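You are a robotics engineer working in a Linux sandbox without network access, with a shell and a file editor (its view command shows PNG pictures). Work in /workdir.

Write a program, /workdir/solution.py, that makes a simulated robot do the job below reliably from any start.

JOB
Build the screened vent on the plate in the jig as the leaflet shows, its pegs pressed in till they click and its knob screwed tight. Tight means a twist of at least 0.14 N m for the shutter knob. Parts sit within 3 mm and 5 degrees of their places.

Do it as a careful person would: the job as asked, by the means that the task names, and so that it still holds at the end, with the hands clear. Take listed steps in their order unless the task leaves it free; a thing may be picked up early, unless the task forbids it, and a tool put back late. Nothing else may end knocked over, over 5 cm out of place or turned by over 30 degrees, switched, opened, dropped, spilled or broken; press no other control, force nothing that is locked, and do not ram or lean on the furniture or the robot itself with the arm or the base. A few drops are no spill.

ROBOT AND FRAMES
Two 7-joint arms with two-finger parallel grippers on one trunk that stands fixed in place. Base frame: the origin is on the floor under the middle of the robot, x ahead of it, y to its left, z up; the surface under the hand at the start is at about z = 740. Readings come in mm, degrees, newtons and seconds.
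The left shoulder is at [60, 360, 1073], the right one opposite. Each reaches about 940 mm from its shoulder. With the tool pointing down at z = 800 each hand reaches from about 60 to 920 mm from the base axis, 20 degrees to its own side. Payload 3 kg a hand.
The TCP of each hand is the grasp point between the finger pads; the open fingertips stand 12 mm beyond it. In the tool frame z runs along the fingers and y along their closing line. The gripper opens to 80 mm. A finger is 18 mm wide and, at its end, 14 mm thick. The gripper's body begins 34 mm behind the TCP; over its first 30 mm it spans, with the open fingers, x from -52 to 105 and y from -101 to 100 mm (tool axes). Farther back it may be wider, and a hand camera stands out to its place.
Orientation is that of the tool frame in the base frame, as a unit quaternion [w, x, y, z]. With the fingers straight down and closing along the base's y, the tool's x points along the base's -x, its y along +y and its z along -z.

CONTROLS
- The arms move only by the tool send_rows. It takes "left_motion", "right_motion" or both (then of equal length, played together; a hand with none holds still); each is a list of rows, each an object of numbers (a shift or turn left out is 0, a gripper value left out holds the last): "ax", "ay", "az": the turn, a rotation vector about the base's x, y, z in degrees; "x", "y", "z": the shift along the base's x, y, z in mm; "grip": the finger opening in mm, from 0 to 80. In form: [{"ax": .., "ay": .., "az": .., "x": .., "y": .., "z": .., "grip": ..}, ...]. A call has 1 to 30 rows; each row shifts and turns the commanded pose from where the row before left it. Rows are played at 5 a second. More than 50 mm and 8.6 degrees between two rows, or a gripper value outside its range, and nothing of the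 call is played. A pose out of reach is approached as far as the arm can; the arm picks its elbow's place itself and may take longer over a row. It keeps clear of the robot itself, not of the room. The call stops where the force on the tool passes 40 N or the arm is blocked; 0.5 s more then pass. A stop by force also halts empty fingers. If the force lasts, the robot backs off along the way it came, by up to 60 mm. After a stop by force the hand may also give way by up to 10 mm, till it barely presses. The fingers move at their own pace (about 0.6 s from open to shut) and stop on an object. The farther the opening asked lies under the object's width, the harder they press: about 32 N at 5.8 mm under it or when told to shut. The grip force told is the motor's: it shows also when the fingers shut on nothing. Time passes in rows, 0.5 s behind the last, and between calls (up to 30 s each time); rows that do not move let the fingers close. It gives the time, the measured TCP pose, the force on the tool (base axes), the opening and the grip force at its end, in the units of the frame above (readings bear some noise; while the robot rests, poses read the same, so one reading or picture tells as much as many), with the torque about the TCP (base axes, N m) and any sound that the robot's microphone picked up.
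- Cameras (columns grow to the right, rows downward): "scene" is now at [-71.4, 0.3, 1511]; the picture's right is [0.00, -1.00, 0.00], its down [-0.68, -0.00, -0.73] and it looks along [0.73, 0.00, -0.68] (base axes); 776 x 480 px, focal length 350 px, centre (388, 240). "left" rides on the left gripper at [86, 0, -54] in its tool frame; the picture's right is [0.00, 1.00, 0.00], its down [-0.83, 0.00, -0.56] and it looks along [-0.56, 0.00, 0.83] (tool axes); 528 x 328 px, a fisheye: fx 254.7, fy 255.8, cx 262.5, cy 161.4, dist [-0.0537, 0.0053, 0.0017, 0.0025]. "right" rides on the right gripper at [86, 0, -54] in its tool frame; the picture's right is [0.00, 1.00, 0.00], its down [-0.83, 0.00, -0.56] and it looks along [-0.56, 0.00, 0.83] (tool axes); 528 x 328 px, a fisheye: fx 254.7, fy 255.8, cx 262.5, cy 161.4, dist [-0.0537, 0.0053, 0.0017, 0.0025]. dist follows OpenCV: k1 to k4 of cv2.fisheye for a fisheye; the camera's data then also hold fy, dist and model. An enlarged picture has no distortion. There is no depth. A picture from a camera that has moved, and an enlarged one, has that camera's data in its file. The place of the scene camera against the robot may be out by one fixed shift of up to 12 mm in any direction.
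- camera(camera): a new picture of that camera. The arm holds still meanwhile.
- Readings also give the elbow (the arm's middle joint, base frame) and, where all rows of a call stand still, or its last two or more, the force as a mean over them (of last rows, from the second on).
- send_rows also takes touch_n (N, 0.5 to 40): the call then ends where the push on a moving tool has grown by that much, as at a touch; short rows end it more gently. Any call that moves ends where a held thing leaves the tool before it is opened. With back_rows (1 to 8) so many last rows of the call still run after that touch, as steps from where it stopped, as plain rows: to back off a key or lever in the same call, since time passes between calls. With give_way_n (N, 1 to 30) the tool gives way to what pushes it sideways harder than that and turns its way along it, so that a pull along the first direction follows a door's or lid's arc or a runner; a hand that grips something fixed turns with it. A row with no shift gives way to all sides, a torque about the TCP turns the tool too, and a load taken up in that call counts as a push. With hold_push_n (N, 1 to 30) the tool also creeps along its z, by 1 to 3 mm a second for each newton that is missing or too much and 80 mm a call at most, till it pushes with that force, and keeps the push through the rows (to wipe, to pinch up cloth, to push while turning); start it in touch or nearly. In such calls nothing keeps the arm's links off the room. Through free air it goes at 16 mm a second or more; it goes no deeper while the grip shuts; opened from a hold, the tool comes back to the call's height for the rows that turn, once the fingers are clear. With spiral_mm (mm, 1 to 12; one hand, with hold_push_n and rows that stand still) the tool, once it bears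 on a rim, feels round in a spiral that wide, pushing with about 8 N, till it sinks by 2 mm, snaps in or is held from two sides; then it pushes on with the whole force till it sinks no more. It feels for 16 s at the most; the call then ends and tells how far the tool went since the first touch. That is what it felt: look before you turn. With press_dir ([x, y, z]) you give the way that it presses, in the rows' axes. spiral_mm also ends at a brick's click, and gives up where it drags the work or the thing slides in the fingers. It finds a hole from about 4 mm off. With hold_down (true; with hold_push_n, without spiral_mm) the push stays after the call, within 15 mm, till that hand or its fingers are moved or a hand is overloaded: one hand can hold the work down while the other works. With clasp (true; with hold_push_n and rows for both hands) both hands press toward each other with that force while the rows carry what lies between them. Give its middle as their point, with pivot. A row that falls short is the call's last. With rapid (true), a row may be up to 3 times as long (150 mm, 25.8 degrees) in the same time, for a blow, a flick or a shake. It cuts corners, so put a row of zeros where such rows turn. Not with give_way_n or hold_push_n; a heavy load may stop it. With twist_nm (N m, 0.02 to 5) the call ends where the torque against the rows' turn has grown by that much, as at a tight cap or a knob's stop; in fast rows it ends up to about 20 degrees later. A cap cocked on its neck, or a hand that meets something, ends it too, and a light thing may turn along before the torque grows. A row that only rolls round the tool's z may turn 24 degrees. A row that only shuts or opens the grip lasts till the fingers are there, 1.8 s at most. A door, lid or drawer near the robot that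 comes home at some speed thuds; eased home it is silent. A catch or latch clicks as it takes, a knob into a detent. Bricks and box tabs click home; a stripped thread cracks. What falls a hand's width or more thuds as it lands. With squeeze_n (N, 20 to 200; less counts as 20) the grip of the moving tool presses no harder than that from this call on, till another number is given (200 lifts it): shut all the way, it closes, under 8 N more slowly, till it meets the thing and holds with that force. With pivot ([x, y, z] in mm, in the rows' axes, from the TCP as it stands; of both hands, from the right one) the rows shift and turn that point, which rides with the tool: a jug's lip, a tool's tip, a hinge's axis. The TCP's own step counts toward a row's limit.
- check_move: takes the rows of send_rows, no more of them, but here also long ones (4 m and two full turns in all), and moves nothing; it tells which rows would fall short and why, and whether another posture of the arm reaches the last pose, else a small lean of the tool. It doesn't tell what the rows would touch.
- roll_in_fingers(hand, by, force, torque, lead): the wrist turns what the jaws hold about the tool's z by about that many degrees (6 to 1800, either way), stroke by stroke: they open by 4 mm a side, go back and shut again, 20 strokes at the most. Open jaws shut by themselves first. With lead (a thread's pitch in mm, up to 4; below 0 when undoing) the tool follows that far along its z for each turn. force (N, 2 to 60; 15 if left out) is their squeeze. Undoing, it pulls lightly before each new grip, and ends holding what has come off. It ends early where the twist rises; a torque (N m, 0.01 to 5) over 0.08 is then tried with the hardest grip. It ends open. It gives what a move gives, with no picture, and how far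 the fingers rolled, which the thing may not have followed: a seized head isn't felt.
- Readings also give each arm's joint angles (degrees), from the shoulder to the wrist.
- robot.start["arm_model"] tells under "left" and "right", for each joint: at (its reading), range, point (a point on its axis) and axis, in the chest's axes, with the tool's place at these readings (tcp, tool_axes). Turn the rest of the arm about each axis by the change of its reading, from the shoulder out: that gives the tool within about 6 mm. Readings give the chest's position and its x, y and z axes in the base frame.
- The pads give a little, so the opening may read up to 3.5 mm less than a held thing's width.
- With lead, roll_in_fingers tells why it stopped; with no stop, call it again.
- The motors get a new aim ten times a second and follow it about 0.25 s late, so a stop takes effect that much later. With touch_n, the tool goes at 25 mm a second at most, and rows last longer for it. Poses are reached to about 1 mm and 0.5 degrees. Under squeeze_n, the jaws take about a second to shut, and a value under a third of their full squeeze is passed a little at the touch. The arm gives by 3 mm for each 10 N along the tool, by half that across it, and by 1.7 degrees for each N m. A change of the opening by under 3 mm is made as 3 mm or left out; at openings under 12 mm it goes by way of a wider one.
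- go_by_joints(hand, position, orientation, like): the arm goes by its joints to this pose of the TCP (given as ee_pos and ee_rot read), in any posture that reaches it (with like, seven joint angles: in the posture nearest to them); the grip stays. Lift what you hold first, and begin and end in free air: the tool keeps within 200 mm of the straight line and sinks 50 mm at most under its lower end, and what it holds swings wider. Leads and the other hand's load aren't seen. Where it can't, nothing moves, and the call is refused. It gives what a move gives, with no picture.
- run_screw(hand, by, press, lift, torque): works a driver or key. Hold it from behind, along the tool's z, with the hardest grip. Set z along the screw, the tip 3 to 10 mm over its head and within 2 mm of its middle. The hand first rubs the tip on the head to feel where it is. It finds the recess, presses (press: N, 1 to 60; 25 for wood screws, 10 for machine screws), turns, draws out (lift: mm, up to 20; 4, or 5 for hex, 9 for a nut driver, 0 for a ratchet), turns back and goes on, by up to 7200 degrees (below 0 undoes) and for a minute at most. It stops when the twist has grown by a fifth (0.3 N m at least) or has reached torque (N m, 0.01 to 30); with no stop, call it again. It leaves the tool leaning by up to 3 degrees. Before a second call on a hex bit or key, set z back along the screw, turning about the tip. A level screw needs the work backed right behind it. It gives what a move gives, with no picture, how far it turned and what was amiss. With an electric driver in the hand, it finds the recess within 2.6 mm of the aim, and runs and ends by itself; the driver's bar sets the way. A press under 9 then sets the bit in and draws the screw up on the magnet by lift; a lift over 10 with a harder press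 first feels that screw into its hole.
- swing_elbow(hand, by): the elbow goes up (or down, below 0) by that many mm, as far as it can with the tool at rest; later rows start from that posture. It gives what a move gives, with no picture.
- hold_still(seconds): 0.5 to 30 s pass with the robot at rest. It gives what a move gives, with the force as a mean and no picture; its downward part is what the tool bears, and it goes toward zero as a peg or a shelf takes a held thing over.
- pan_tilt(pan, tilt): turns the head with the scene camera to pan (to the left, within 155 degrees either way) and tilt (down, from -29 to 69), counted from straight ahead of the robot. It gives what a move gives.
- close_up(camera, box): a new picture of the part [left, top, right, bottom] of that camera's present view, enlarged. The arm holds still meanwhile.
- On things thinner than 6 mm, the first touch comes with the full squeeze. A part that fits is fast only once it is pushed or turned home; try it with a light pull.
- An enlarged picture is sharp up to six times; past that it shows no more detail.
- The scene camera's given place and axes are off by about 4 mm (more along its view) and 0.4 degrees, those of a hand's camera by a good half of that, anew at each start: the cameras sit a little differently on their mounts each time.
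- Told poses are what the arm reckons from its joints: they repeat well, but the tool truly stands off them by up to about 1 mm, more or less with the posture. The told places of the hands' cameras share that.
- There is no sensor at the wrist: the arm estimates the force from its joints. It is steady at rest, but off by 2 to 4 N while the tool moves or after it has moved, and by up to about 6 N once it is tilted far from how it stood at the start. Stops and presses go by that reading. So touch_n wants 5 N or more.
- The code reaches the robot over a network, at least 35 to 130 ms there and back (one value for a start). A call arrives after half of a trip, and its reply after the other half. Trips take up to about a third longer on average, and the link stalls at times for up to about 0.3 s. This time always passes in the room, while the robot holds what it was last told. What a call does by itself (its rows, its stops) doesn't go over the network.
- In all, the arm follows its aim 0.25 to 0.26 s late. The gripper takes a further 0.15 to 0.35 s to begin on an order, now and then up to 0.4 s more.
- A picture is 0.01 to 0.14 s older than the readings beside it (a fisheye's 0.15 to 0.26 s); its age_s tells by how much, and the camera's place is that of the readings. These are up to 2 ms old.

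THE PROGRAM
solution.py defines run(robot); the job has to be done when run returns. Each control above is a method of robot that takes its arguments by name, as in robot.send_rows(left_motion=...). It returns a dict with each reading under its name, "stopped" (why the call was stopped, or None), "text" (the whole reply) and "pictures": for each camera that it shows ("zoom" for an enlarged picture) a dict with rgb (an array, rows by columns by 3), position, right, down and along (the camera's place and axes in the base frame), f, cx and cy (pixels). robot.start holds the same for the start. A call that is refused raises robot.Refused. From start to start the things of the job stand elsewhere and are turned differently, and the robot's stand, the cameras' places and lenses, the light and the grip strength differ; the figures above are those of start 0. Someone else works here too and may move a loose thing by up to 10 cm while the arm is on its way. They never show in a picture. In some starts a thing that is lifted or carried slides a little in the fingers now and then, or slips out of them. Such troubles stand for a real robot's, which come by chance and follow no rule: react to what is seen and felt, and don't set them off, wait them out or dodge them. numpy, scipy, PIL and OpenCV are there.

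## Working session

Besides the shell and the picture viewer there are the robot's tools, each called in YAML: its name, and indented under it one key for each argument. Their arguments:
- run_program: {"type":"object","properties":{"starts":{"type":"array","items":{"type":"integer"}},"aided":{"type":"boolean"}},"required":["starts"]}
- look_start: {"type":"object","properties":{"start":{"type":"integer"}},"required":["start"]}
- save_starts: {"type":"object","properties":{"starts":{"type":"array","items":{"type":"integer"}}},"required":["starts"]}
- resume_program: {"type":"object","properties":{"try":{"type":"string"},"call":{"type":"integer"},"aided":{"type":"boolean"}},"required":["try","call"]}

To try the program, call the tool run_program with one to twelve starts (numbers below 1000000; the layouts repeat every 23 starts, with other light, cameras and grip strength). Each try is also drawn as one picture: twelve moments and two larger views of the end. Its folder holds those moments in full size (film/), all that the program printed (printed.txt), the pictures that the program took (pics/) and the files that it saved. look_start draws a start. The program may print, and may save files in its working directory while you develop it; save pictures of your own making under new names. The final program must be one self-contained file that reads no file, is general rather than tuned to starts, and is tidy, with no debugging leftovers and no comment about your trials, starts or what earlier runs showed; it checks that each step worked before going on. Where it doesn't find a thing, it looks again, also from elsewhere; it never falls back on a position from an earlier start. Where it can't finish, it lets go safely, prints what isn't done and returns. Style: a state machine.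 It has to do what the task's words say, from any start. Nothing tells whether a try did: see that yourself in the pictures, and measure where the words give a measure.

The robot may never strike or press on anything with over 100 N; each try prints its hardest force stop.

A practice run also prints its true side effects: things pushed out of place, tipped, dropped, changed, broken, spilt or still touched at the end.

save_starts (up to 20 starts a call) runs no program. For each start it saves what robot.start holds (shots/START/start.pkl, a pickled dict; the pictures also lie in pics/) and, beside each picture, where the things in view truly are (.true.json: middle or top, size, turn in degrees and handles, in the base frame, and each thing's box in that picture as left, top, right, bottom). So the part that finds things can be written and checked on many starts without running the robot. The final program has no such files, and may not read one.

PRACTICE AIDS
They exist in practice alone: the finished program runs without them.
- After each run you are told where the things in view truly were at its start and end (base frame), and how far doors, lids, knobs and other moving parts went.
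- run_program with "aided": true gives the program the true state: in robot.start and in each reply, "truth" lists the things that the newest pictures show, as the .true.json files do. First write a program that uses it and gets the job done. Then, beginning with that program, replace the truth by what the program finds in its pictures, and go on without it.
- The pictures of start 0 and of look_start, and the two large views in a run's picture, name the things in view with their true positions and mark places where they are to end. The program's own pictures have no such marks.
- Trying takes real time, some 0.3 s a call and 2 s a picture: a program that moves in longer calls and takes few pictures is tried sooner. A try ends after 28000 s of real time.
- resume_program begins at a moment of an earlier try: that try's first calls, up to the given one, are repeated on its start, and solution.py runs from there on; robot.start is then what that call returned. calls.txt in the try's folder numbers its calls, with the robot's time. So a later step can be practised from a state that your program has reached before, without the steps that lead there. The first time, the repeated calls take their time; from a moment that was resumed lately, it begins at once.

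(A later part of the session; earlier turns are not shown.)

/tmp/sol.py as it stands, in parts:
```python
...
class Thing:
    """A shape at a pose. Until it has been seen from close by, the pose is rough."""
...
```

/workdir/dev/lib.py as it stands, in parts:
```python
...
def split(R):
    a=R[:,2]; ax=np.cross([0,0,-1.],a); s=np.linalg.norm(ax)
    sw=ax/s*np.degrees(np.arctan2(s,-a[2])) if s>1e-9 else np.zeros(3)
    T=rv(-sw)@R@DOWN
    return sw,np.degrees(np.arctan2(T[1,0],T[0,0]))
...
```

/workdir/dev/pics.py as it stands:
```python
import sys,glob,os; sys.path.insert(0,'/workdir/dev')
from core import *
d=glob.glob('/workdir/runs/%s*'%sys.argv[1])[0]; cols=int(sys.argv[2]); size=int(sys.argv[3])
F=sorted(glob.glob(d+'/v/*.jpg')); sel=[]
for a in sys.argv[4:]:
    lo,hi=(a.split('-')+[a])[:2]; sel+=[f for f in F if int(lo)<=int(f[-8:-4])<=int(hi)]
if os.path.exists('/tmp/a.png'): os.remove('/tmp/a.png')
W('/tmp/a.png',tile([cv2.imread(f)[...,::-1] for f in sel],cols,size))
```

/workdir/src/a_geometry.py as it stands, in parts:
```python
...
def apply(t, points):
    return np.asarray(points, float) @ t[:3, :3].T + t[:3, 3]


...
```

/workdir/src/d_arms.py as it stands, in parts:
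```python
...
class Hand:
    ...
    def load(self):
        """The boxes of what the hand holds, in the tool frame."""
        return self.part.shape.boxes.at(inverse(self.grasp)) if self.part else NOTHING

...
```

run_program:
  starts: [20,21,22]

```text
start 20: the program ran to its end; ended at 1327 s after 671 calls; force stops 0; side effects: none; picture: runs/032_start20/film.png
truly, at the start (base frame, mm): insect screen middle [810.0, 88.0, 756.0], turned 0.0 degrees; slotted shutter middle [859.0, 236.0, 761.0], turned 65.0 degrees; rebated guide middle [876.0, -348.0, 749.0], turned 34.0 degrees; rebated guide middle [560.0, -330.0, 749.0], turned 64.0 degrees; headed peg middle [586.0, -148.0, 747.0], turned -73.0 degrees; headed peg middle [596.0, -30.0, 747.0], turned -85.0 degrees; headed peg middle [637.0, -105.0, 747.0], turned -166.0 degrees; headed peg middle [696.0, -409.0, 747.0], turned 92.0 degrees; shutter knob middle [707.0, -276.0, 758.0], turned -31.0 degrees; vent plate middle [810.0, -130.0, 760.0], turned -90.0 degrees
truly, at the end (base frame, mm): insect screen middle [810.0, -131.0, 765.0], turned 90.0 degrees; slotted shutter middle [810.0, -130.0, 779.0], turned 90.0 degrees; rebated guide middle [770.0, -130.0, 777.0], turned 90.0 degrees; rebated guide middle [850.0, -130.0, 777.0], turned -90.0 degrees; headed peg middle [853.0, -215.0, 777.0], turned -141.0 degrees; headed peg middle [767.0, -215.0, 777.0], turned -131.0 degrees; headed peg middle [767.0, -45.0, 778.0], turned -147.0 degrees; headed peg middle [853.0, -45.0, 777.0], turned 44.0 degrees; shutter knob middle [810.0, -130.0, 797.0], turned -26.0 degrees
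clearing the room round the jig: stopped in row 6 (right hand): the held thing left the tool; the commanded pose is now the measured one
the pegs: stopped in row 23 (right hand): the held thing left the tool; the commanded pose is now the measured one
The vent is built.

start 21: the program ran to its end; ended at 2023 s after 1019 calls; force stops 0; side effects: none; picture: runs/032_start21/film.png
truly, at the start (base frame, mm): insect screen middle [810.0, 88.0, 756.0], turned 0.0 degrees; slotted shutter middle [779.0, 244.0, 758.0], turned 165.0 degrees; rebated guide middle [800.0, -325.0, 749.0], turned 0.0 degrees; rebated guide middle [939.0, -426.0, 749.0], turned 160.0 degrees; headed peg middle [640.0, -221.0, 747.0], turned -82.0 degrees; headed peg middle [551.0, -180.0, 747.0], turned -121.0 degrees; headed peg middle [819.0, -291.0, 747.0], turned -84.0 degrees; headed peg middle [652.0, -292.0, 747.0], turned -152.0 degrees; shutter knob middle [584.0, 36.0, 758.0], turned 69.0 degrees
truly, at the end (base frame, mm): insect screen middle [810.0, -134.0, 768.0], turned 90.0 degrees; slotted shutter middle [810.0, -129.0, 782.0], turned -90.0 degrees; rebated guide middle [810.0, -350.0, 749.0], turned -8.0 degrees; rebated guide middle [939.0, -426.0, 749.0], turned 160.0 degrees; headed peg middle [640.0, -221.0, 747.0], turned -82.0 degrees; headed peg middle [551.0, -180.0, 747.0], turned -121.0 degrees; headed peg middle [818.0, -299.0, 747.0], turned -141.0 degrees; headed peg middle [652.0, -292.0, 747.0], turned -152.0 degrees; shutter knob middle [584.0, 36.0, 758.0], turned 69.0 degrees
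clearing the room round the jig: the fingers missed the peg
clearing the room round the jig: a peg was not found
clearing the room round the jig: a peg was not found
clearing the room round the jig: a peg was not found
clearing the room round the jig: a peg was not found
clearing the room round the jig: a peg was not found
clearing the room round the jig: a peg was not found
clearing the room round the jig: a peg was not found
clearing the room round the jig: a peg was not found
Not done: clearing the room round the jig, the far guide, the near guide, the pegs, the knob, tightening the knob, the last check

start 22: the program ran to its end; ended at 1443 s after 633 calls; force stops 0; side effects: none; picture: runs/032_start22/film.png
truly, at the start (base frame, mm): insect screen middle [810.0, 238.0, 756.0], turned 0.0 degrees; slotted shutter middle [840.0, 366.0, 763.0], turned 54.0 degrees; rebated guide middle [802.0, -168.0, 749.0], turned 1.0 degrees; rebated guide middle [808.0, -268.0, 749.0], turned 14.0 degrees; headed peg middle [602.0, 14.0, 747.0], turned -95.0 degrees; headed peg middle [623.0, -63.0, 747.0], turned 124.0 degrees; headed peg middle [605.0, -134.0, 747.0], turned 31.0 degrees; headed peg middle [698.0, 70.0, 747.0], turned 165.0 degrees; shutter knob middle [678.0, -83.0, 758.0], turned 16.0 degrees; vent plate middle [810.0, 20.0, 760.0], turned -90.0 degrees
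truly, at the end (base frame, mm): insect screen middle [810.0, 20.0, 765.0], turned -90.0 degrees; slotted shutter middle [810.0, 20.0, 779.0], turned -90.0 degrees; rebated guide middle [850.0, 20.0, 777.0], turned -90.0 degrees; rebated guide middle [770.0, 20.0, 777.0], turned 90.0 degrees; headed peg middle [767.0, 105.0, 777.0], turned 171.0 degrees; headed peg middle [853.0, -65.0, 777.0], turned -120.0 degrees; headed peg middle [767.0, -65.0, 777.0], turned -120.0 degrees; headed peg middle [853.0, 105.0, 777.0], turned 119.0 degrees; shutter knob middle [810.0, 20.0, 797.0], turned -160.0 degrees
The vent is built.
```

```bash
cd /workdir && cp solution.py /workdir/dev/sol_v1.py && dev/stub && ls runs/032_start21 | head; ls runs/032_start21/pics | wc -l; head -150 runs/032_start21/calls.txt | tail -75 | cut -c1-150
```

```text
calls.txt
film
film.png
pics
printed.txt
solution.py
944
76 119.6 s close_up
77 125.8 s send_rows
78 132.0 s send_rows
79 132.1 s close_up
80 134.4 s swing_elbow
81 135.9 s send_rows
82 136.0 s close_up
83 142.6 s send_rows
84 148.8 s send_rows
85 148.8 s close_up
86 150.1 s send_rows
87 152.3 s send_rows
88 154.5 s send_rows
89 154.6 s close_up
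90 156.0 s send_rows
91 157.6 s send_rows
92 159.2 s send_rows
93 161.2 s send_rows
94 161.3 s close_up
95 167.9 s send_rows
96 170.7 s send_rows
97 170.7 s close_up
98 173.2 s send_rows
99 173.3 s close_up
100 175.6 s send_rows
101 181.2 s send_rows
102 182.8 s send_rows
103 184.6 s send_rows
104 185.7 s send_rows
105 192.3 s send_rows
106 194.9 s send_rows
107 194.9 s close_up
108 196.6 s send_rows
109 196.6 s close_up
110 203.0 s send_rows
111 204.6 s send_rows
112 206.3 s send_rows
113 209.1 s send_rows
114 210.5 s send_rows
115 211.8 s send_rows
116 217.9 s send_rows
117 219.7 s send_rows
118 221.0 s send_rows
119 227.0 s send_rows
120 227.1 s close_up
121 228.7 s send_rows
122 228.8 s close_up
123 235.1 s send_rows
124 236.7 s send_rows
125 238.7 s send_rows
126 241.6 s send_rows
127 242.9 s send_rows
128 244.4 s send_rows
129 250.4 s send_rows
130 252.2 s send_rows
131 253.6 s send_rows
132 259.6 s send_rows
133 259.6 s close_up
134 261.3 s send_rows
135 261.3 s close_up
136 267.7 s send_rows
137 273.5 s send_rows
138 273.6 s close_up
139 276.2 s send_rows
140 276.3 s close_up
141 282.8 s send_rows
142 282.8 s close_up
143 284.2 s send_rows
144 286.4 s send_rows
145 288.6 s send_rows
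146 290.2 s send_rows
147 292.2 s send_rows
148 292.3 s close_up
149 296.9 s send_rows
150 299.4 s send_rows
```

View /workdir/runs/032_start21/film.png

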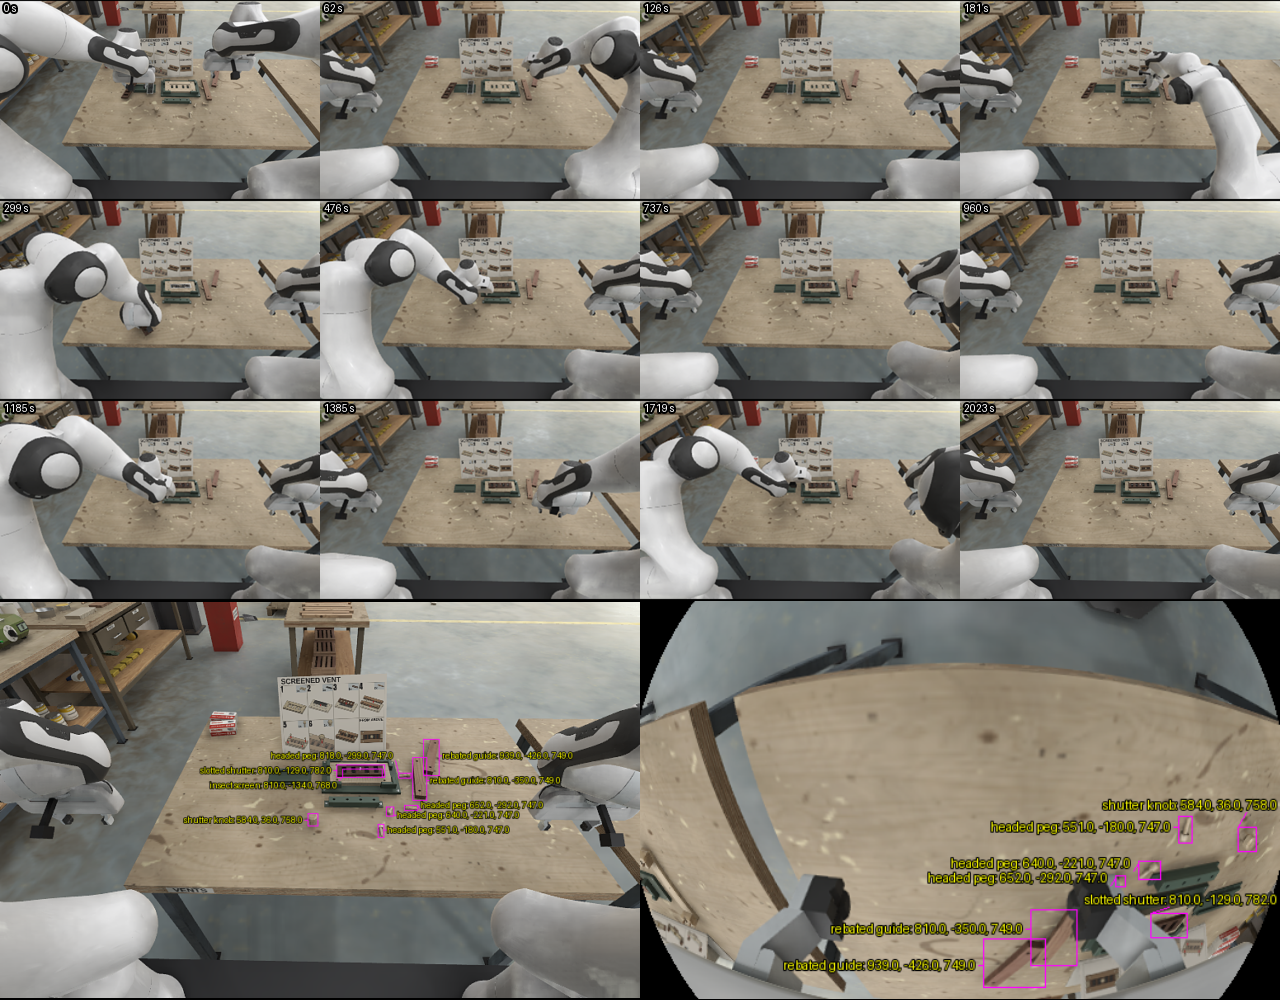

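run_program:
  starts: [21,14,19]
  aided: true

```text
start 21: the program ran to its end; ended at 2642 s after 1066 calls; force stops 0; side effects: none; picture: runs/033_start21/film.png
truly, at the start (base frame, mm): insect screen middle [810.0, 88.0, 756.0], turned 0.0 degrees; slotted shutter middle [779.0, 244.0, 758.0], turned 165.0 degrees; rebated guide middle [800.0, -325.0, 749.0], turned 0.0 degrees; rebated guide middle [939.0, -426.0, 749.0], turned 160.0 degrees; headed peg middle [640.0, -221.0, 747.0], turned -82.0 degrees; headed peg middle [551.0, -180.0, 747.0], turned -121.0 degrees; headed peg middle [819.0, -291.0, 747.0], turned -84.0 degrees; headed peg middle [652.0, -292.0, 747.0], turned -152.0 degrees; shutter knob middle [584.0, 36.0, 758.0], turned 69.0 degrees
truly, at the end (base frame, mm): insect screen middle [809.0, -130.0, 765.0], turned 90.0 degrees; slotted shutter middle [605.0, -142.0, 751.0], turned 104.0 degrees; rebated guide middle [800.0, -325.0, 749.0], turned 0.0 degrees; rebated guide middle [939.0, -426.0, 749.0], turned 160.0 degrees; headed peg middle [655.0, -234.0, 747.0], turned 73.0 degrees; headed peg middle [551.0, -180.0, 747.0], turned -121.0 degrees; headed peg middle [819.0, -291.0, 747.0], turned -84.0 degrees; headed peg middle [652.0, -292.0, 747.0], turned -152.0 degrees; shutter knob middle [584.0, 36.0, 758.0], turned 69.0 degrees
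the shutter: stopped in row 26 (right hand): the held thing left the tool; the commanded pose is now the measured one
the shutter: a shutter was not found
the shutter: a shutter was not found
the shutter: a shutter was not found
the shutter: a shutter was not found
the shutter: a shutter was not found
the shutter: a shutter was not found
the shutter: a shutter was not found
the shutter: a shutter was not found
Not done: the shutter, clearing the room round the jig, the far guide, the near guide, the pegs, the knob, tightening the knob, the last check

start 14: the program ran to its end; ended at 2541 s after 1075 calls; force stops 0; side effects: none; picture: runs/033_start14/film.png
truly, at the start (base frame, mm): insect screen middle [810.0, 188.0, 756.0], turned 0.0 degrees; slotted shutter middle [793.0, 361.0, 759.0], turned -88.0 degrees; rebated guide middle [768.0, -341.0, 749.0], turned 179.0 degrees; rebated guide middle [602.0, -240.0, 749.0], turned 79.0 degrees; headed peg middle [584.0, 124.0, 747.0], turned 143.0 degrees; headed peg middle [559.0, 65.0, 747.0], turned 167.0 degrees; headed peg middle [680.0, 266.0, 747.0], turned 80.0 degrees; headed peg middle [718.0, -151.0, 754.0], turned -174.0 degrees; shutter knob middle [564.0, -39.0, 758.0], turned 77.0 degrees
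truly, at the end (base frame, mm): insect screen middle [810.0, -30.0, 765.0], turned -90.0 degrees; slotted shutter middle [809.0, -30.0, 779.0], turned -90.0 degrees; rebated guide middle [768.0, -341.0, 749.0], turned 179.0 degrees; rebated guide middle [602.0, -240.0, 749.0], turned 79.0 degrees; headed peg middle [584.0, 124.0, 747.0], turned 143.0 degrees; headed peg middle [559.0, 65.0, 747.0], turned 167.0 degrees; headed peg middle [680.0, 266.0, 747.0], turned 80.0 degrees; headed peg middle [721.0, -152.0, 756.0], turned -174.0 degrees; shutter knob middle [564.0, -39.0, 758.0], turned 77.0 degrees
clearing the room round the jig: a peg was not found
clearing the room round the jig: the fingers met something beside the peg
clearing the room round the jig: the fingers missed the peg
clearing the room round the jig: a peg was not found
clearing the room round the jig: a peg was not found
clearing the room round the jig: a peg was not found
clearing the room round the jig: a peg was not found
clearing the room round the jig: a peg was not found
clearing the room round the jig: a peg was not found
Not done: clearing the room round the jig, the far guide, the near guide, the pegs, the knob, tightening the knob, the last check

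start 19: the program ran to its end; ended at 1630 s after 779 calls; force stops 0; side effects: none; picture: runs/033_start19/film.png
truly, at the start (base frame, mm): insect screen middle [810.0, 188.0, 756.0], turned 0.0 degrees; slotted shutter middle [842.0, 358.0, 758.0], turned -136.0 degrees; rebated guide middle [797.0, -227.0, 749.0], turned -7.0 degrees; rebated guide middle [734.0, -381.0, 749.0], turned 21.0 degrees; headed peg middle [605.0, -115.0, 747.0], turned 84.0 degrees; headed peg middle [562.0, -25.0, 747.0], turned -146.0 degrees; headed peg middle [643.0, 21.0, 747.0], turned -151.0 degrees; headed peg middle [611.0, 82.0, 747.0], turned -156.0 degrees; shutter knob middle [700.0, 46.0, 758.0], turned -18.0 degrees; vent plate middle [810.0, -30.0, 760.0], turned -90.0 degrees
truly, at the end (base frame, mm): insect screen middle [810.0, -30.0, 765.0], turned -90.0 degrees; slotted shutter middle [811.0, -49.0, 779.0], turned 90.0 degrees; rebated guide middle [771.0, -31.0, 777.0], turned 90.0 degrees; rebated guide middle [850.0, -31.0, 777.0], turned -90.0 degrees; headed peg middle [853.0, 55.0, 778.0], turned 120.0 degrees; headed peg middle [767.0, -115.0, 777.0], turned 49.0 degrees; headed peg middle [767.0, 55.0, 777.0], turned -171.0 degrees; headed peg middle [853.0, -115.0, 777.0], turned -108.0 degrees; shutter knob middle [816.0, -18.0, 790.0], turned 176.0 degrees
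the knob: a knob was not found
tightening the knob: the fingers missed the knob
tightening the knob: the fingers missed the knob
tightening the knob: the fingers missed the knob
tightening the knob: the fingers missed the knob
tightening the knob: the fingers missed the knob
tightening the knob: the fingers missed the knob
tightening the knob: the fingers missed the knob
tightening the knob: the fingers missed the knob
tightening the knob: the fingers missed the knob
Not done: tightening the knob, the last check
```

```bash
cd /workdir && dev/st 033; W=210 dev/lg 033_start21 150 330 | grep -v "^ *[0-9]* *> .*touch_n" | head -60
```

```text
033_start14: 0:SURVEY [J139] 166:SCREEN 196 210 215:SHUTTER 244 249:CLEAR [J325] [T357] 357 [T384] 386 [T397] 399 [J491] [T513] 513 [T623] 623 [J715] [T738] 738 [J824] [T846] 846 [T961] 961 [J1049] [T1074] 
033_start19: 0:SURVEY 89:SCREEN 115 128 133:SHUTTER 160 166:CLEAR 175 192 192:FAR_GUIDE 217 224:NEAR_GUIDE 267 272:PEGS 297 308 313 336 349 354 399 507 518 523 563 574 579 579:KNOB [J668] [T676] 676 700 705:TIGHTEN [T720] 721 [T728] 729 [T735] 736 [T742] 743 [T749] 750 [T756] 757 [T763] 764 [T770] 771 [T777] 
033_start21: 0:SURVEY 76:SCREEN 105 111:SHUTTER [T146] 147 [J250] [T266] 266 [T384] 384 [J485] [T501] 501 [J598] [T614] 614 [J710] [T726] 726 [T834] 834 [J940] [T956] 956 [J1049] [T1065] 
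 0 STATE SURVEY
 152 seen Fit 0.62/0.65 <604.5 -142.1 739.1 y-256.2> both Fit 0.61/0.61 <604.7 -142.1 739.6 y-256.1> [605.0, -142.0, 751.0] yaw104.0 tilt0 [740.0, 762.0]
 152 = False 
 152 search shutter 1 [638.3, -137.5, 751.0]
 154 adopt shutter <607.8 -142.7 740.0 y-254.9 z[0.05, -0.01, 1.0]>
 158 seen Fit 0.62/0.66 <604.2 -142.2 739.3 y-256.2> both Fit 0.59/0.60 <604.4 -142.0 739.8 y-256.2> [605.0, -142.0, 751.0] yaw104.0 tilt0 [740.0, 762.0]
 158 = False 
 158 = False 
 158 adopt shutter <783.5 131.9 750.0 y-268.9 z[-0.07, -0.02, 1.0]>
 161 = False 
 161 = False 
 161 adopt shutter <592.9 -90.4 750.0 y-253.8 z[-0.14, -0.12, 0.98]>
 165 = False 
 165 = False 
 165 adopt shutter <624.6 -205.9 740.0 y-256.5>
 167 = False 
 167 = False 
 167 sweep shutter 1 [638.3, -137.5, 751.0]
 169 adopt shutter <605.6 -142.0 742.2 y-255.9 z[-0.08, -0.01, 1.0]>
 173 seen Fit 0.63/0.66 <604.4 -141.9 739.3 y-256.1> both Fit 0.61/0.62 <604.6 -141.9 739.8 y-256.1> [605.0, -142.0, 751.0] yaw104.0 tilt0 [740.0, 762.0]
 173 = False 
 173 = False 
 173 adopt shutter <604.7 -142.0 740.8 y-256.1>
 177 seen Fit 0.64/0.67 <604.2 -142.3 739.3 y-256.1> both Fit 0.62/0.62 <604.3 -142.2 739.6 y-256.2> [605.0, -142.0, 751.0] yaw104.0 tilt0 [740.0, 762.0]
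 177 = False 
 177 = False 
 184 adopt shutter <806.5 -16.9 739.2 y-0.2 z[0.02, 0.13, 0.99]>
 190 seen Fit 0.50/0.51 <809.1 -19.5 748.2 y0.0> both Fit 0.66/0.68 <806.1 -17.2 740.2 y0.2 z[0.01, 0.02, 1.0]> [584.0, 36.0, 758.0] yaw69.0 tilt0 [740.0, 777.0]
 190 = False 
 190 = False 
 190 adopt shutter <809.0 -15.9 742.8 y1.8 z[-0.15, -0.09, 0.98]>
 194 seen Fit 0.69/0.72 <813.5 -16.4 739.8 y0.0> both Fit 0.78/0.80 <813.9 -16.0 738.4 y0.0> [584.0, 36.0, 758.0] yaw69.0 tilt0 [740.0, 777.0]
 194 = False 
 194 = False 
 194 adopt shutter <806.8 -14.3 756.8 y-0.4 z[0.03, -0.06, 1.0]>
 198 seen Fit 0.69/0.71 <814.5 -16.4 739.7 y0.0> both Fit 0.66/0.69 <817.2 -15.3 735.8 y0.7 z[0.05, -0.03, 1.0]> [584.0, 36.0, 758.0] yaw69.0 tilt0 [740.0, 777.0]
 198 = False 
 198 = False 
 198 adopt shutter <833.1 -17.2 741.0 y-0.0>
 200 = False 
 200 = False 
 250 > go_by_joints right 0 {'hand': 'right', 'position': [380.0, -540.0, 980.0], 'like': [0, 0, 0, 130, 0, 50, 0], 'orientation': [0.0, 0.0, 1.0, 0.0]} [379.7, -540.2, 980.4] F [-2.6, -0.2, -1.4] T [0.1, -0.3,
 266 = False (42s)
 266 TROUBLE a shutter was not found
 266 STATE SHUTTER
 271 seen Fit 0.61/0.63 <604.2 -141.8 739.4 y-256.1> both Fit 0.61/0.61 <604.2 -141.8 739.3 y-256.2> [605.0, -142.0, 751.0] yaw104.0 tilt0 [740.0, 762.0]
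 271 = False 
 271 search shutter 1 [638.3, -137.5, 751.0]
 273 adopt shutter <607.8 -142.6 740.0 y-255.2 z[0.05, -0.0, 1.0]>
 277 seen Fit 0.62/0.65 <604.3 -142.1 739.5 y-256.1> both Fit 0.61/0.62 <604.3 -142.1 739.5 y-256.2> [605.0, -142.0, 751.0] yaw104.0 tilt0 [740.0, 762.0]
 277 = False 
 277 = False 
 277 adopt shutter <783.5 131.8 750.0 y-268.8 z[-0.07, -0.02, 1.0]>
 280 = False 
 280 = False 
 280 adopt shutter <586.2 -91.7 750.0 y-252.7 z[0.09, -0.04, 1.0]>
 283 = False 
 283 = False 
 283 adopt shutter <624.9 -206.0 740.0 y-256.4 z[-0.01, -0.0, 1.0]>
 285 = False 
```

View /workdir/runs/033_start21/film.png

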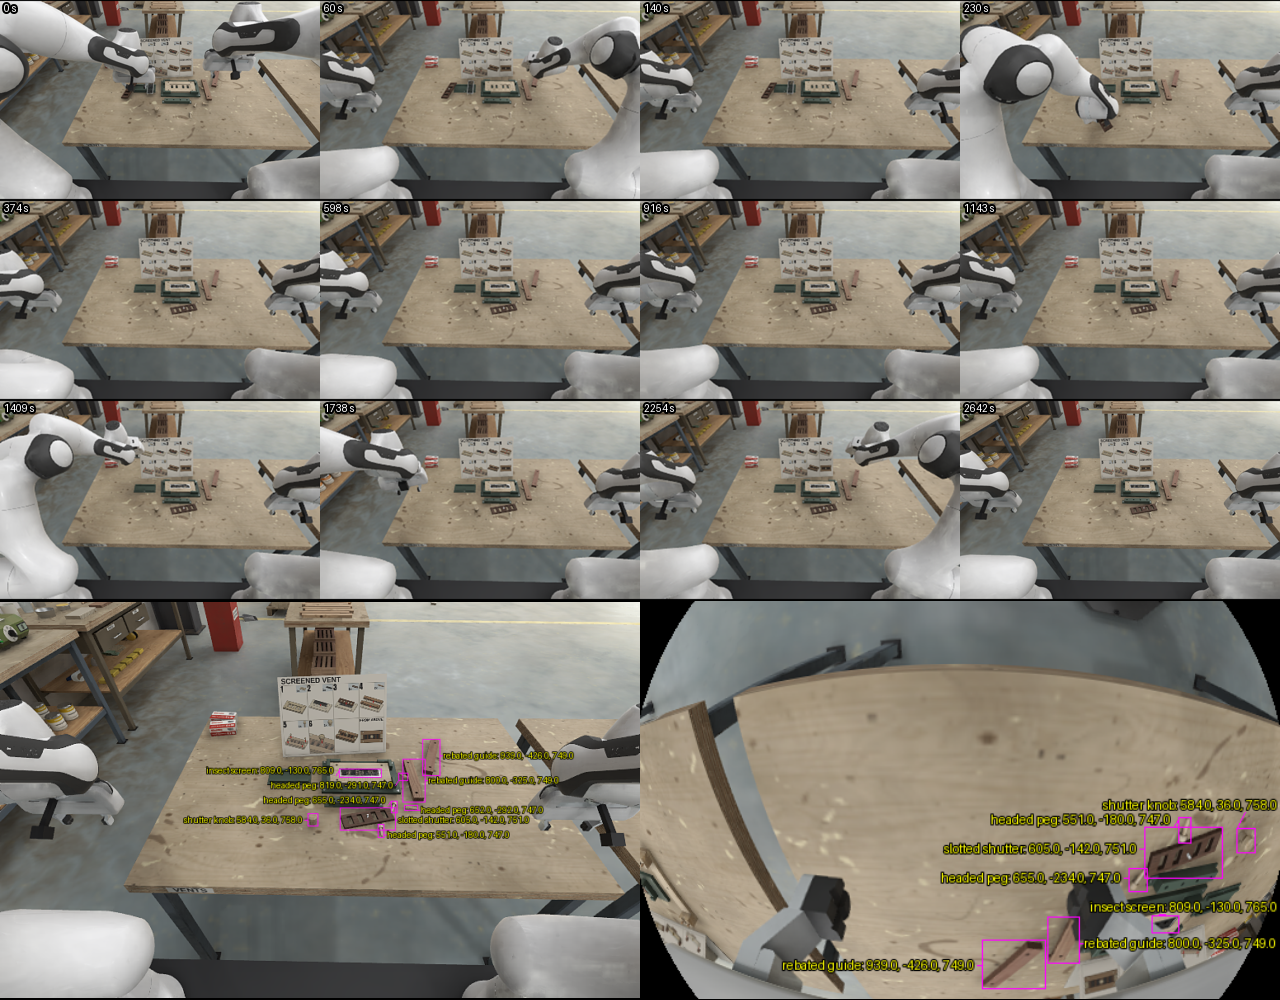

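```bash
cd /workdir && W=200 dev/lg 033_start19 579 722 | grep -v -E "^ *[0-9]* *> .*touch_n|= False|sweep|search" | head -60; python dev/pics.py 033_start19 4 380 590-606 676-681 700-707
```

```text
 0 STATE SURVEY
 579 holds Fit 0.66/0.70 <766.8 54.3 790.6 y0.0> [0.2 0. 1.1] plate [-0.4 1.7 -0.3] [767.0, 55.0, 777.0] yaw-171.0 tilt1 [756.0, 799.0]
 579 STATE PEGS
 579 STATE KNOB
 590 adopt knob <486.5 52.9 740.0 y-0.0>
 592 adopt knob <818.4 143.3 751.0 y89.9 z[0.0, 0.98, 0.17]>
 594 adopt knob <515.7 73.1 751.0 y-136.4 z[-0.71, -0.68, 0.17]>
 596 adopt knob <501.7 -145.1 751.0 y-7.1 z[0.98, -0.12, 0.17]>
 603 adopt knob <481.8 57.0 739.7 y0.1 z[0.0, -0.06, 1.0]>
 668 > go_by_joints right 0 {'hand': 'right', 'position': [380.0, -540.0, 980.0], 'like': [0, 0, 0, 130, 0, 50, 0], 'orientation': [0.0, 0.0, 1.0, 0.0]} [379.9, -539.8, 979.8] F [-0.2, -0.3, -1.9] T [
 676 TROUBLE a knob was not found
 676 STATE KNOB
 681 seen Fit 0.57/0.58 <481.0 55.8 740.3 y-0.0 z[0.02, -0.01, 1.0]> both Fit 0.52/0.53 <481.2 55.7 740.6 y-0.0 z[0.02, -0.0, 1.0]> [482.0, 56.0, 758.0] yaw-18.0 tilt0 [740.0, 777.0]
 681 tight 0.0
 681 = plan_direct Plan 0.1 right g<-1.2 -0.3 32.1 y15.0 z[0.17, 0.04, -0.98]> op43 goal<809.8 -32.6 784.5 y-0.0> 
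 681 pick knob<481.2 55.7 740.6 y-0.0 z[0.02, -0.0, 1.0]> Plan 0.1 right g<-1.2 -0.3 32.1 y15.0 z[0.17, 0.04, -0.98]> op43 goal<809.8 -32.6 784.5 y-0.0>
 685 = see_thing Fit 0.43/0.45 <481.9 55.2 739.7 y-0.3 z[0.01, -0.0, 1.0]> 
 691 held Fit 0.46/0.48 <482.3 55.3 765.3 y-0.0 z[0.01, -0.0, 1.0]> moved <1.2 0.0 0.6 y-0.0>
 693 held Fit 0.36/0.37 <810.1 -33.6 812.1 y-0.3> moved <0.4 0.2 -0.2 y0.0>
 693 = see_thing Fit 0.37/0.35 <811.7 -34.2 767.4 y-90.3> 
 693 lack [ 1.67 -0.55 -19.72] [ 1.89 0.72 19.77]
 695 held Fit 0.49/0.51 <811.4 -34.0 792.0 y0.7> moved <-0.0 -0.0 -0.0 y0.0>
 695 = see_thing Fit 0.34/0.33 <813.2 -33.9 767.4 y-90.0> 
 695 lack [1.74 0.19 0.31] [1.79 0.21 0.33]
 697 held Fit 0.50/0.52 <813.5 -34.1 792.5 y0.7> moved <0.1 0.0 -0.0 y0.0>
 697 = see_thing Fit 0.34/0.33 <813.2 -34.0 767.3 y-90.0> 
 697 lack [-0.26 0.17 -0.2 ] [0.31 0.2 0.23]
 698 height -7.0
 698 let_go right
 700 STATE KNOB
 705 holds Fit 0.78/0.80 <811.3 -33.8 777.3 y0.0> [1.9 2.2 1.1] plate [-0.5 1. -0.6] [812.0, -33.0, 796.0] yaw-17.0 tilt0 [778.0, 815.0]
 705 STATE TIGHTEN
 707 = see_thing Fit 0.56/0.61 <812.0 -34.3 778.1 y-0.0> 
 712 > right 16 {'twist_nm': 0.3} [809.6, -34.8, 811.2] F [-0.8, -0.6, 1.5] T [-0.05, -0.28, -0.21] gap 29.9 
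 712 stroke 0 100 [812.0, -35.0, 796.0] yaw-117.0 tilt0 [778.0, 815.0] [810.0, -49.0, 779.0] yaw90.0 tilt0 [768.0, 790.0]
 716 > right 16 {'twist_nm': 0.3} [811.0, -33.5, 811.3] F [-0.4, -2.1, 3.4] T [-0.04, -0.06, -0.24] gap 29.6 
 716 stroke 1 100 [811.0, -33.0, 796.0] yaw143.0 tilt0 [778.0, 815.0] [810.0, -49.0, 779.0] yaw90.0 tilt0 [768.0, 790.0]
 720 TROUBLE the fingers missed the knob
 721 STATE TIGHTEN
```

View /tmp/a.png

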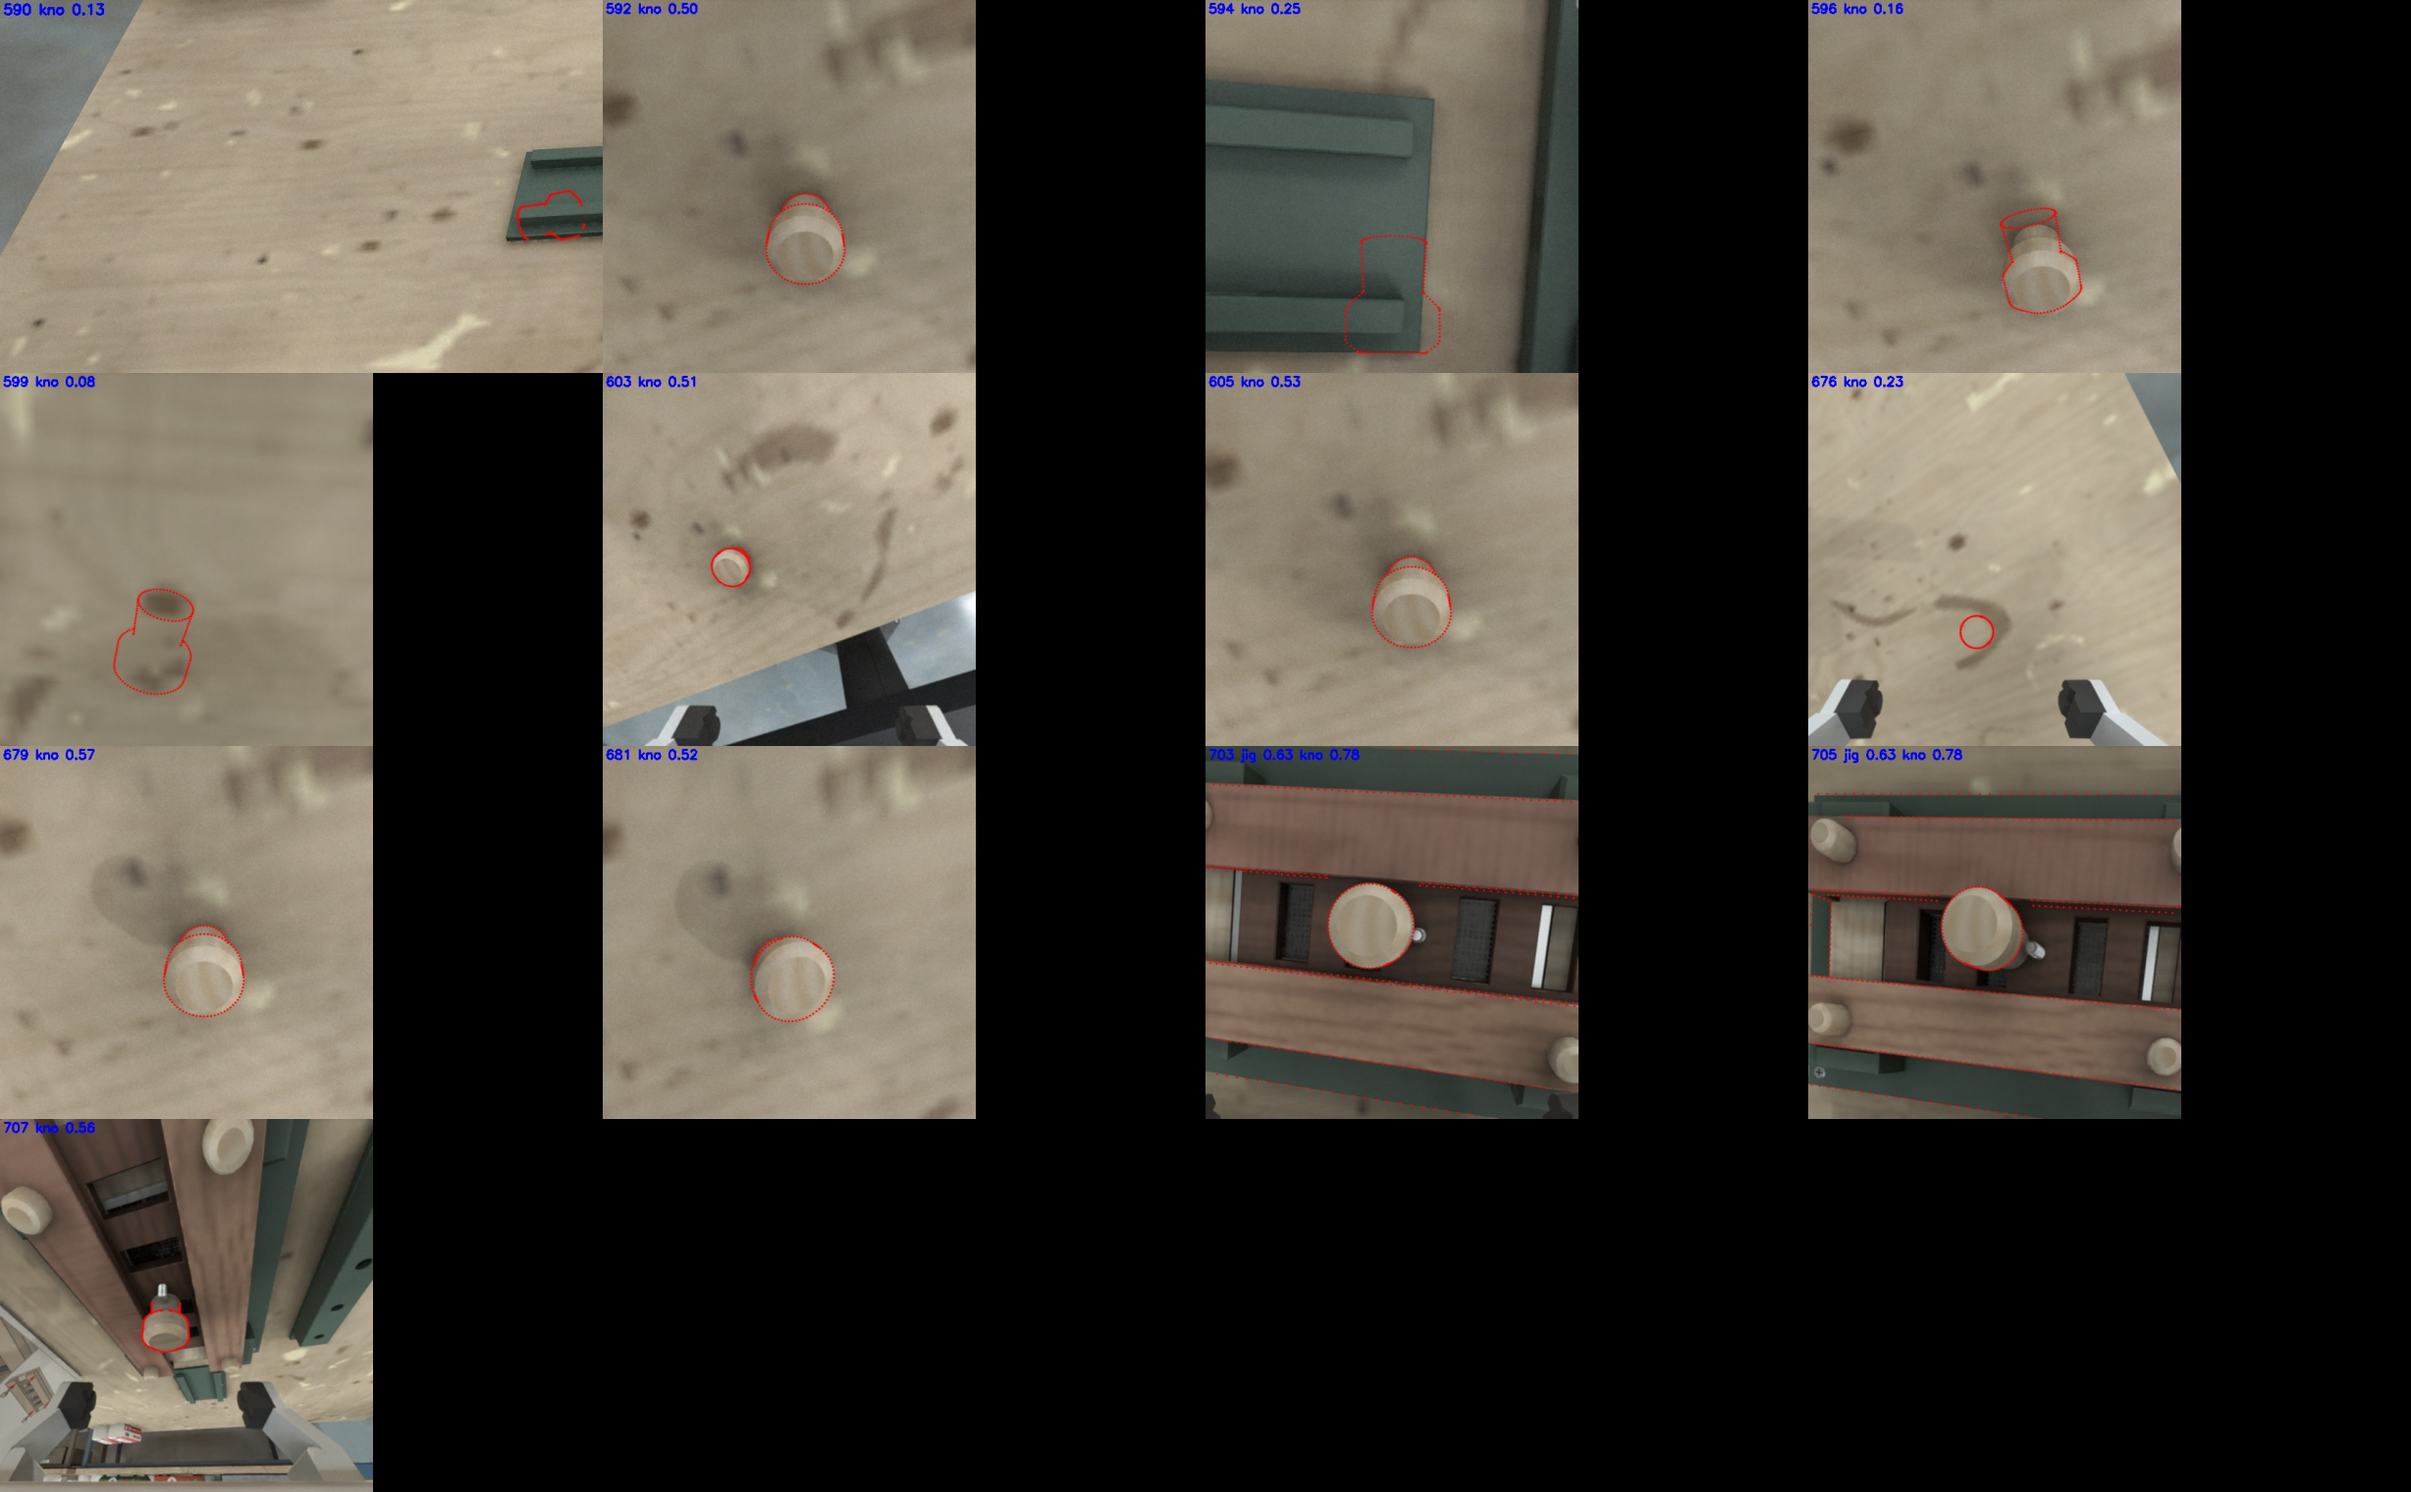

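```bash
cd /workdir && W=190 dev/lg 033_start19 224 272 | grep -E "holds|slide|height|STATE|> " | cut -c1-170 | head -30; cat > /tmp/w/sc.py <<'EOF'
import sys,glob,pickle; sys.path.insert(0,'/workdir/dev')
from core import *
D=collections.defaultdict(list)
for f in sorted(glob.glob('/workdir/runs/0[23]*/v/*.pkl')):
    if f.split('/')[3][:3]<'029': continue
    d=pickle.load(open(f,'rb'))
    for name,(t,s) in d['best'].items():
        if name not in ('peg','knob','guide','shutter','screen') or not d['truth']: continue
        sh=globals()[name.upper()]; m=Thing(sh,t).middle if name!='peg' else apply(t,(0,0,-15))
        if np.linalg.norm(m-d['camera'][:3,3])<170: continue
        if name in('peg','knob') and t[2,3]>765 and abs(t[2,2])>.95: continue
        L=[np.linalg.norm((np.array(x['centre'])-m)[:2]) for x in d['truth'] if name in x['name'] and not (name=='shutter' and 'knob' in x['name'])]
        D[name,bool(L) and min(L)<6, not L or min(L)>25].append((round(s,2),f.split('/')[3][:12]+':'+f[-8:-4]))
for k in sorted(D):
    a=np.array([s for s,_ in D[k]]); print(k,len(a),np.percentile(a,[0,2,10,50,90,98,100]).round(2))
    if k[0] in('peg','knob'): print('   ',sorted(D[k])[:8] if k[1] else sorted(D[k])[-8:])
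EOF
cd /tmp/w && python sc.py
```

```text
 0 STATE SURVEY
 224 holds Fit 0.71/0.75 <849.1 -31.7 767.0 y-90.0> [0.3 0. 0.3] plate [-0.4 0.9 -1.2] [850.0, -30.0, 777.0] yaw-90.0 tilt0 [768.0, 786.0]
 224 STATE NEAR_GUIDE
 228 holds Fit 0.72/0.73 <807.9 -34.3 766.4 y-90.2> [1.7 2.8 0.5] plate [-0.5 1. -1.2] [809.0, -33.0, 779.0] yaw90.0 tilt0 [768.0, 790.0]
 228 plan_at <808.4 -35.3 768.0 y-90.2> [shutter<808.4 -35.3 768.0 y-90.2>, None]
 230 = see_thing Fit 0.58/0.60 <807.7 -34.5 767.7 y-90.4> 
 232 > right 11 {'touch_n': 9} [806.6, -34.5, 794.6] F [-1.1, 1.3, -0.3] T [-0.04, -0.09, 0.04] gap 17.4 
 234 = see_thing Fit 0.56/0.58 <807.7 -35.0 767.3 y-90.6> 
 234 slide lack 3.3 [809.0, -33.0, 779.0] yaw90.0 tilt0 [768.0, 790.0]
 235 > right 6 {'touch_n': 12} [806.9, -31.6, 794.5] F [-1.7, -0.6, -0.2] T [0.13, -0.08, 0.03] gap 4.4 
 236 = see_thing Fit 0.59/0.62 <808.2 -31.9 767.2 y-90.6> 
 236 slide lack 0.2 [809.0, -30.0, 779.0] yaw90.0 tilt0 [768.0, 790.0]
 237 > right 9 {'touch_n': 8} [808.8, -30.6, 794.6] F [-1.6, 0.0, -0.7] T [0.1, -0.06, -0.09] gap 4.4 stopped in row 8 (right hand): the force on the tool changed by as m
 245 seen Fit 0.67/0.74 <795.9 -227.9 739.0 y-7.1> both Fit 0.63/0.70 <795.9 -227.9 739.3 y-7.0> [797.0, -227.0, 749.0] yaw-7.0 tilt0 [740.0, 758.0]
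 245 = plan_direct Plan 0.1 right g<-19.8 0.0 24.0 y0.0 z[0.0, 0.0, -1.0]> op45 goal<771.2 -32.6 768.0 y90.0> 
 245 pick guide<795.7 -228.1 740.0 y-7.0> Plan 0.1 right g<-19.8 0.0 24.0 y0.0 z[0.0, 0.0, -1.0]> op45 goal<771.2 -32.6 768.0 y90.0>
 247 = see_thing Fit 0.55/0.62 <796.0 -227.7 739.9 y-6.9> 
 249 > right 6 {'touch_n': 12} [777.2, -225.5, 775.3] F [-1.1, -0.2, 0.8] T [-0.03, 0.01, -0.05] gap 44.7 
 250 > right 8 {'touch_n': 9} [776.2, -225.3, 764.2] F [-0.2, -0.5, 1.7] T [0.11, -0.08, 0.11] gap 44.7 
 253 held Fit 0.65/0.69 <795.7 -228.0 765.3 y-6.8 z[-0.01, -0.01, 1.0]> moved <1.0 0.1 0.1 y0.3 z[-0.01, -0.0, 1.0]>
 256 held Fit 0.66/0.71 <771.7 -31.9 793.9 y89.9 z[-0.01, 0.0, 1.0]> moved <-0.1 -0.2 0.6 y-0.1 z[0.01, 0.01, 1.0]>
 256 = see_thing Fit 0.51/0.65 <810.2 -31.5 768.0 y0.0> 
 257 > right 6 {'touch_n': 10} [771.9, -52.7, 805.5] F [0.4, 0.6, 1.1] T [-0.08, 0.1, 0.08] gap 35.1 
 258 held Fit 0.63/0.70 <771.4 -32.2 782.0 y89.9 z[-0.01, -0.0, 1.0]> moved <-0.0 -0.0 0.1 y-0.0>
 258 = see_thing Fit 0.60/0.70 <809.7 -30.4 768.0 y0.0> 
 259 > right 4 {'touch_n': 10} [770.9, -51.4, 805.2] F [-0.4, -2.5, 0.7] T [0.31, -0.05, -0.03] gap 35.1 
 260 held Fit 0.63/0.70 <770.8 -31.0 781.9 y89.9 z[-0.01, -0.0, 1.0]> moved <-0.0 -0.1 0.0 y-0.0 z[0.0, 0.01, 1.0]>
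 260 = see_thing Fit 0.63/0.70 <810.1 -30.3 768.0 y0.0> 
 261 > right 4 {'touch_n': 10} [772.1, -50.6, 805.4] F [-2.2, -0.1, -0.9] T [0.04, -0.2, -0.07] gap 35.1 
 262 held Fit 0.65/0.72 <771.7 -30.2 781.7 y-269.6 z[-0.01, -0.0, 1.0]> moved <0.0 -0.1 0.1 y0.0 z[0.0, 0.01, 1.0]>
('guide', np.False_, np.True_) 92 [0.12 0.14 0.22 0.44 0.79 0.8  0.82]
('guide', np.True_, np.False_) 335 [0.37 0.47 0.54 0.65 0.74 0.77 0.81]
('knob', np.False_, np.True_) 35 [0.08 0.08 0.1  0.2  0.33 0.39 0.46]
    [(np.float64(0.26), '033_start19:0640'), (np.float64(0.26), '033_start19:0666'), (np.float64(0.28), '033_start19:0632'), (np.float64(0.32), '033_start19:0611'), (np.float64(0.34), '033_start19:0616'), (np.float64(0.35), '033_start19:0624'), (np.float64(0.36), '033_start19:0653'), (np.float64(0.46), '033_start19:0607')]
('knob', np.True_, np.False_) 99 [0.16 0.46 0.53 0.66 0.8  0.85 0.87]
    [(np.float64(0.16), '033_start19:0596'), (np.float64(0.34), '031_start17:0499'), (np.float64(0.47), '031_start16:0225'), (np.float64(0.5), '033_start19:0581'), (np.float64(0.5), '033_start19:0592'), (np.float64(0.51), '031_start17:0513'), (np.float64(0.51), '033_start19:0603'), (np.float64(0.52), '030_start12:0660')]
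('peg', np.False_, np.False_) 54 [0.07 0.15 0.23 0.4  0.55 0.59 0.59]
    [(np.float64(0.53), '033_start14:0781'), (np.float64(0.55), '033_start14:0694'), (np.float64(0.55), '033_start14:0804'), (np.float64(0.56), '031_start14:0095'), (np.float64(0.58), '033_start14:0102'), (np.float64(0.59), '033_start14:0289'), (np.float64(0.59), '033_start14:0468'), (np.float64(0.59), '033_start14:1010')]
('peg', np.False_, np.True_) 261 [0.04 0.09 0.16 0.25 0.42 0.53 0.56]
    [(np.float64(0.51), '033_start14:0293'), (np.float64(0.52), '033_start14:0989'), (np.float64(0.53), '031_start14:0078'), (np.float64(0.54), '033_start14:0112'), (np.float64(0.55), '033_start14:0930'), (np.float64(0.56), '033_start14:0592'), (np.float64(0.56), '033_start14:0707'), (np.float64(0.56), '033_start14:1041')]
('peg', np.True_, np.False_) 634 [0.17 0.38 0.47 0.61 0.67 0.71 0.74]
    [(np.float64(0.17), '033_start14:0262'), (np.float64(0.18), '031_start14:0255'), (np.float64(0.21), '033_start14:0417'), (np.float64(0.22), '031_start14:0076'), (np.float64(0.32), '031_start19:0094'), (np.float64(0.33), '033_start19:0528'), (np.float64(0.35), '031_start14:0258'), (np.float64(0.35), '033_start14:0085')]
('screen', np.True_, np.False_) 164 [0.57 0.67 0.71 0.78 0.84 0.86 0.88]
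('shutter', np.False_, np.False_) 23 [0.22 0.22 0.23 0.24 0.42 0.42 0.42]
('shutter', np.False_, np.True_) 275 [0.03 0.04 0.06 0.23 0.68 0.77 0.79]
('shutter', np.True_, np.False_) 346 [0.38 0.46 0.56 0.68 0.75 0.76 0.79]
```

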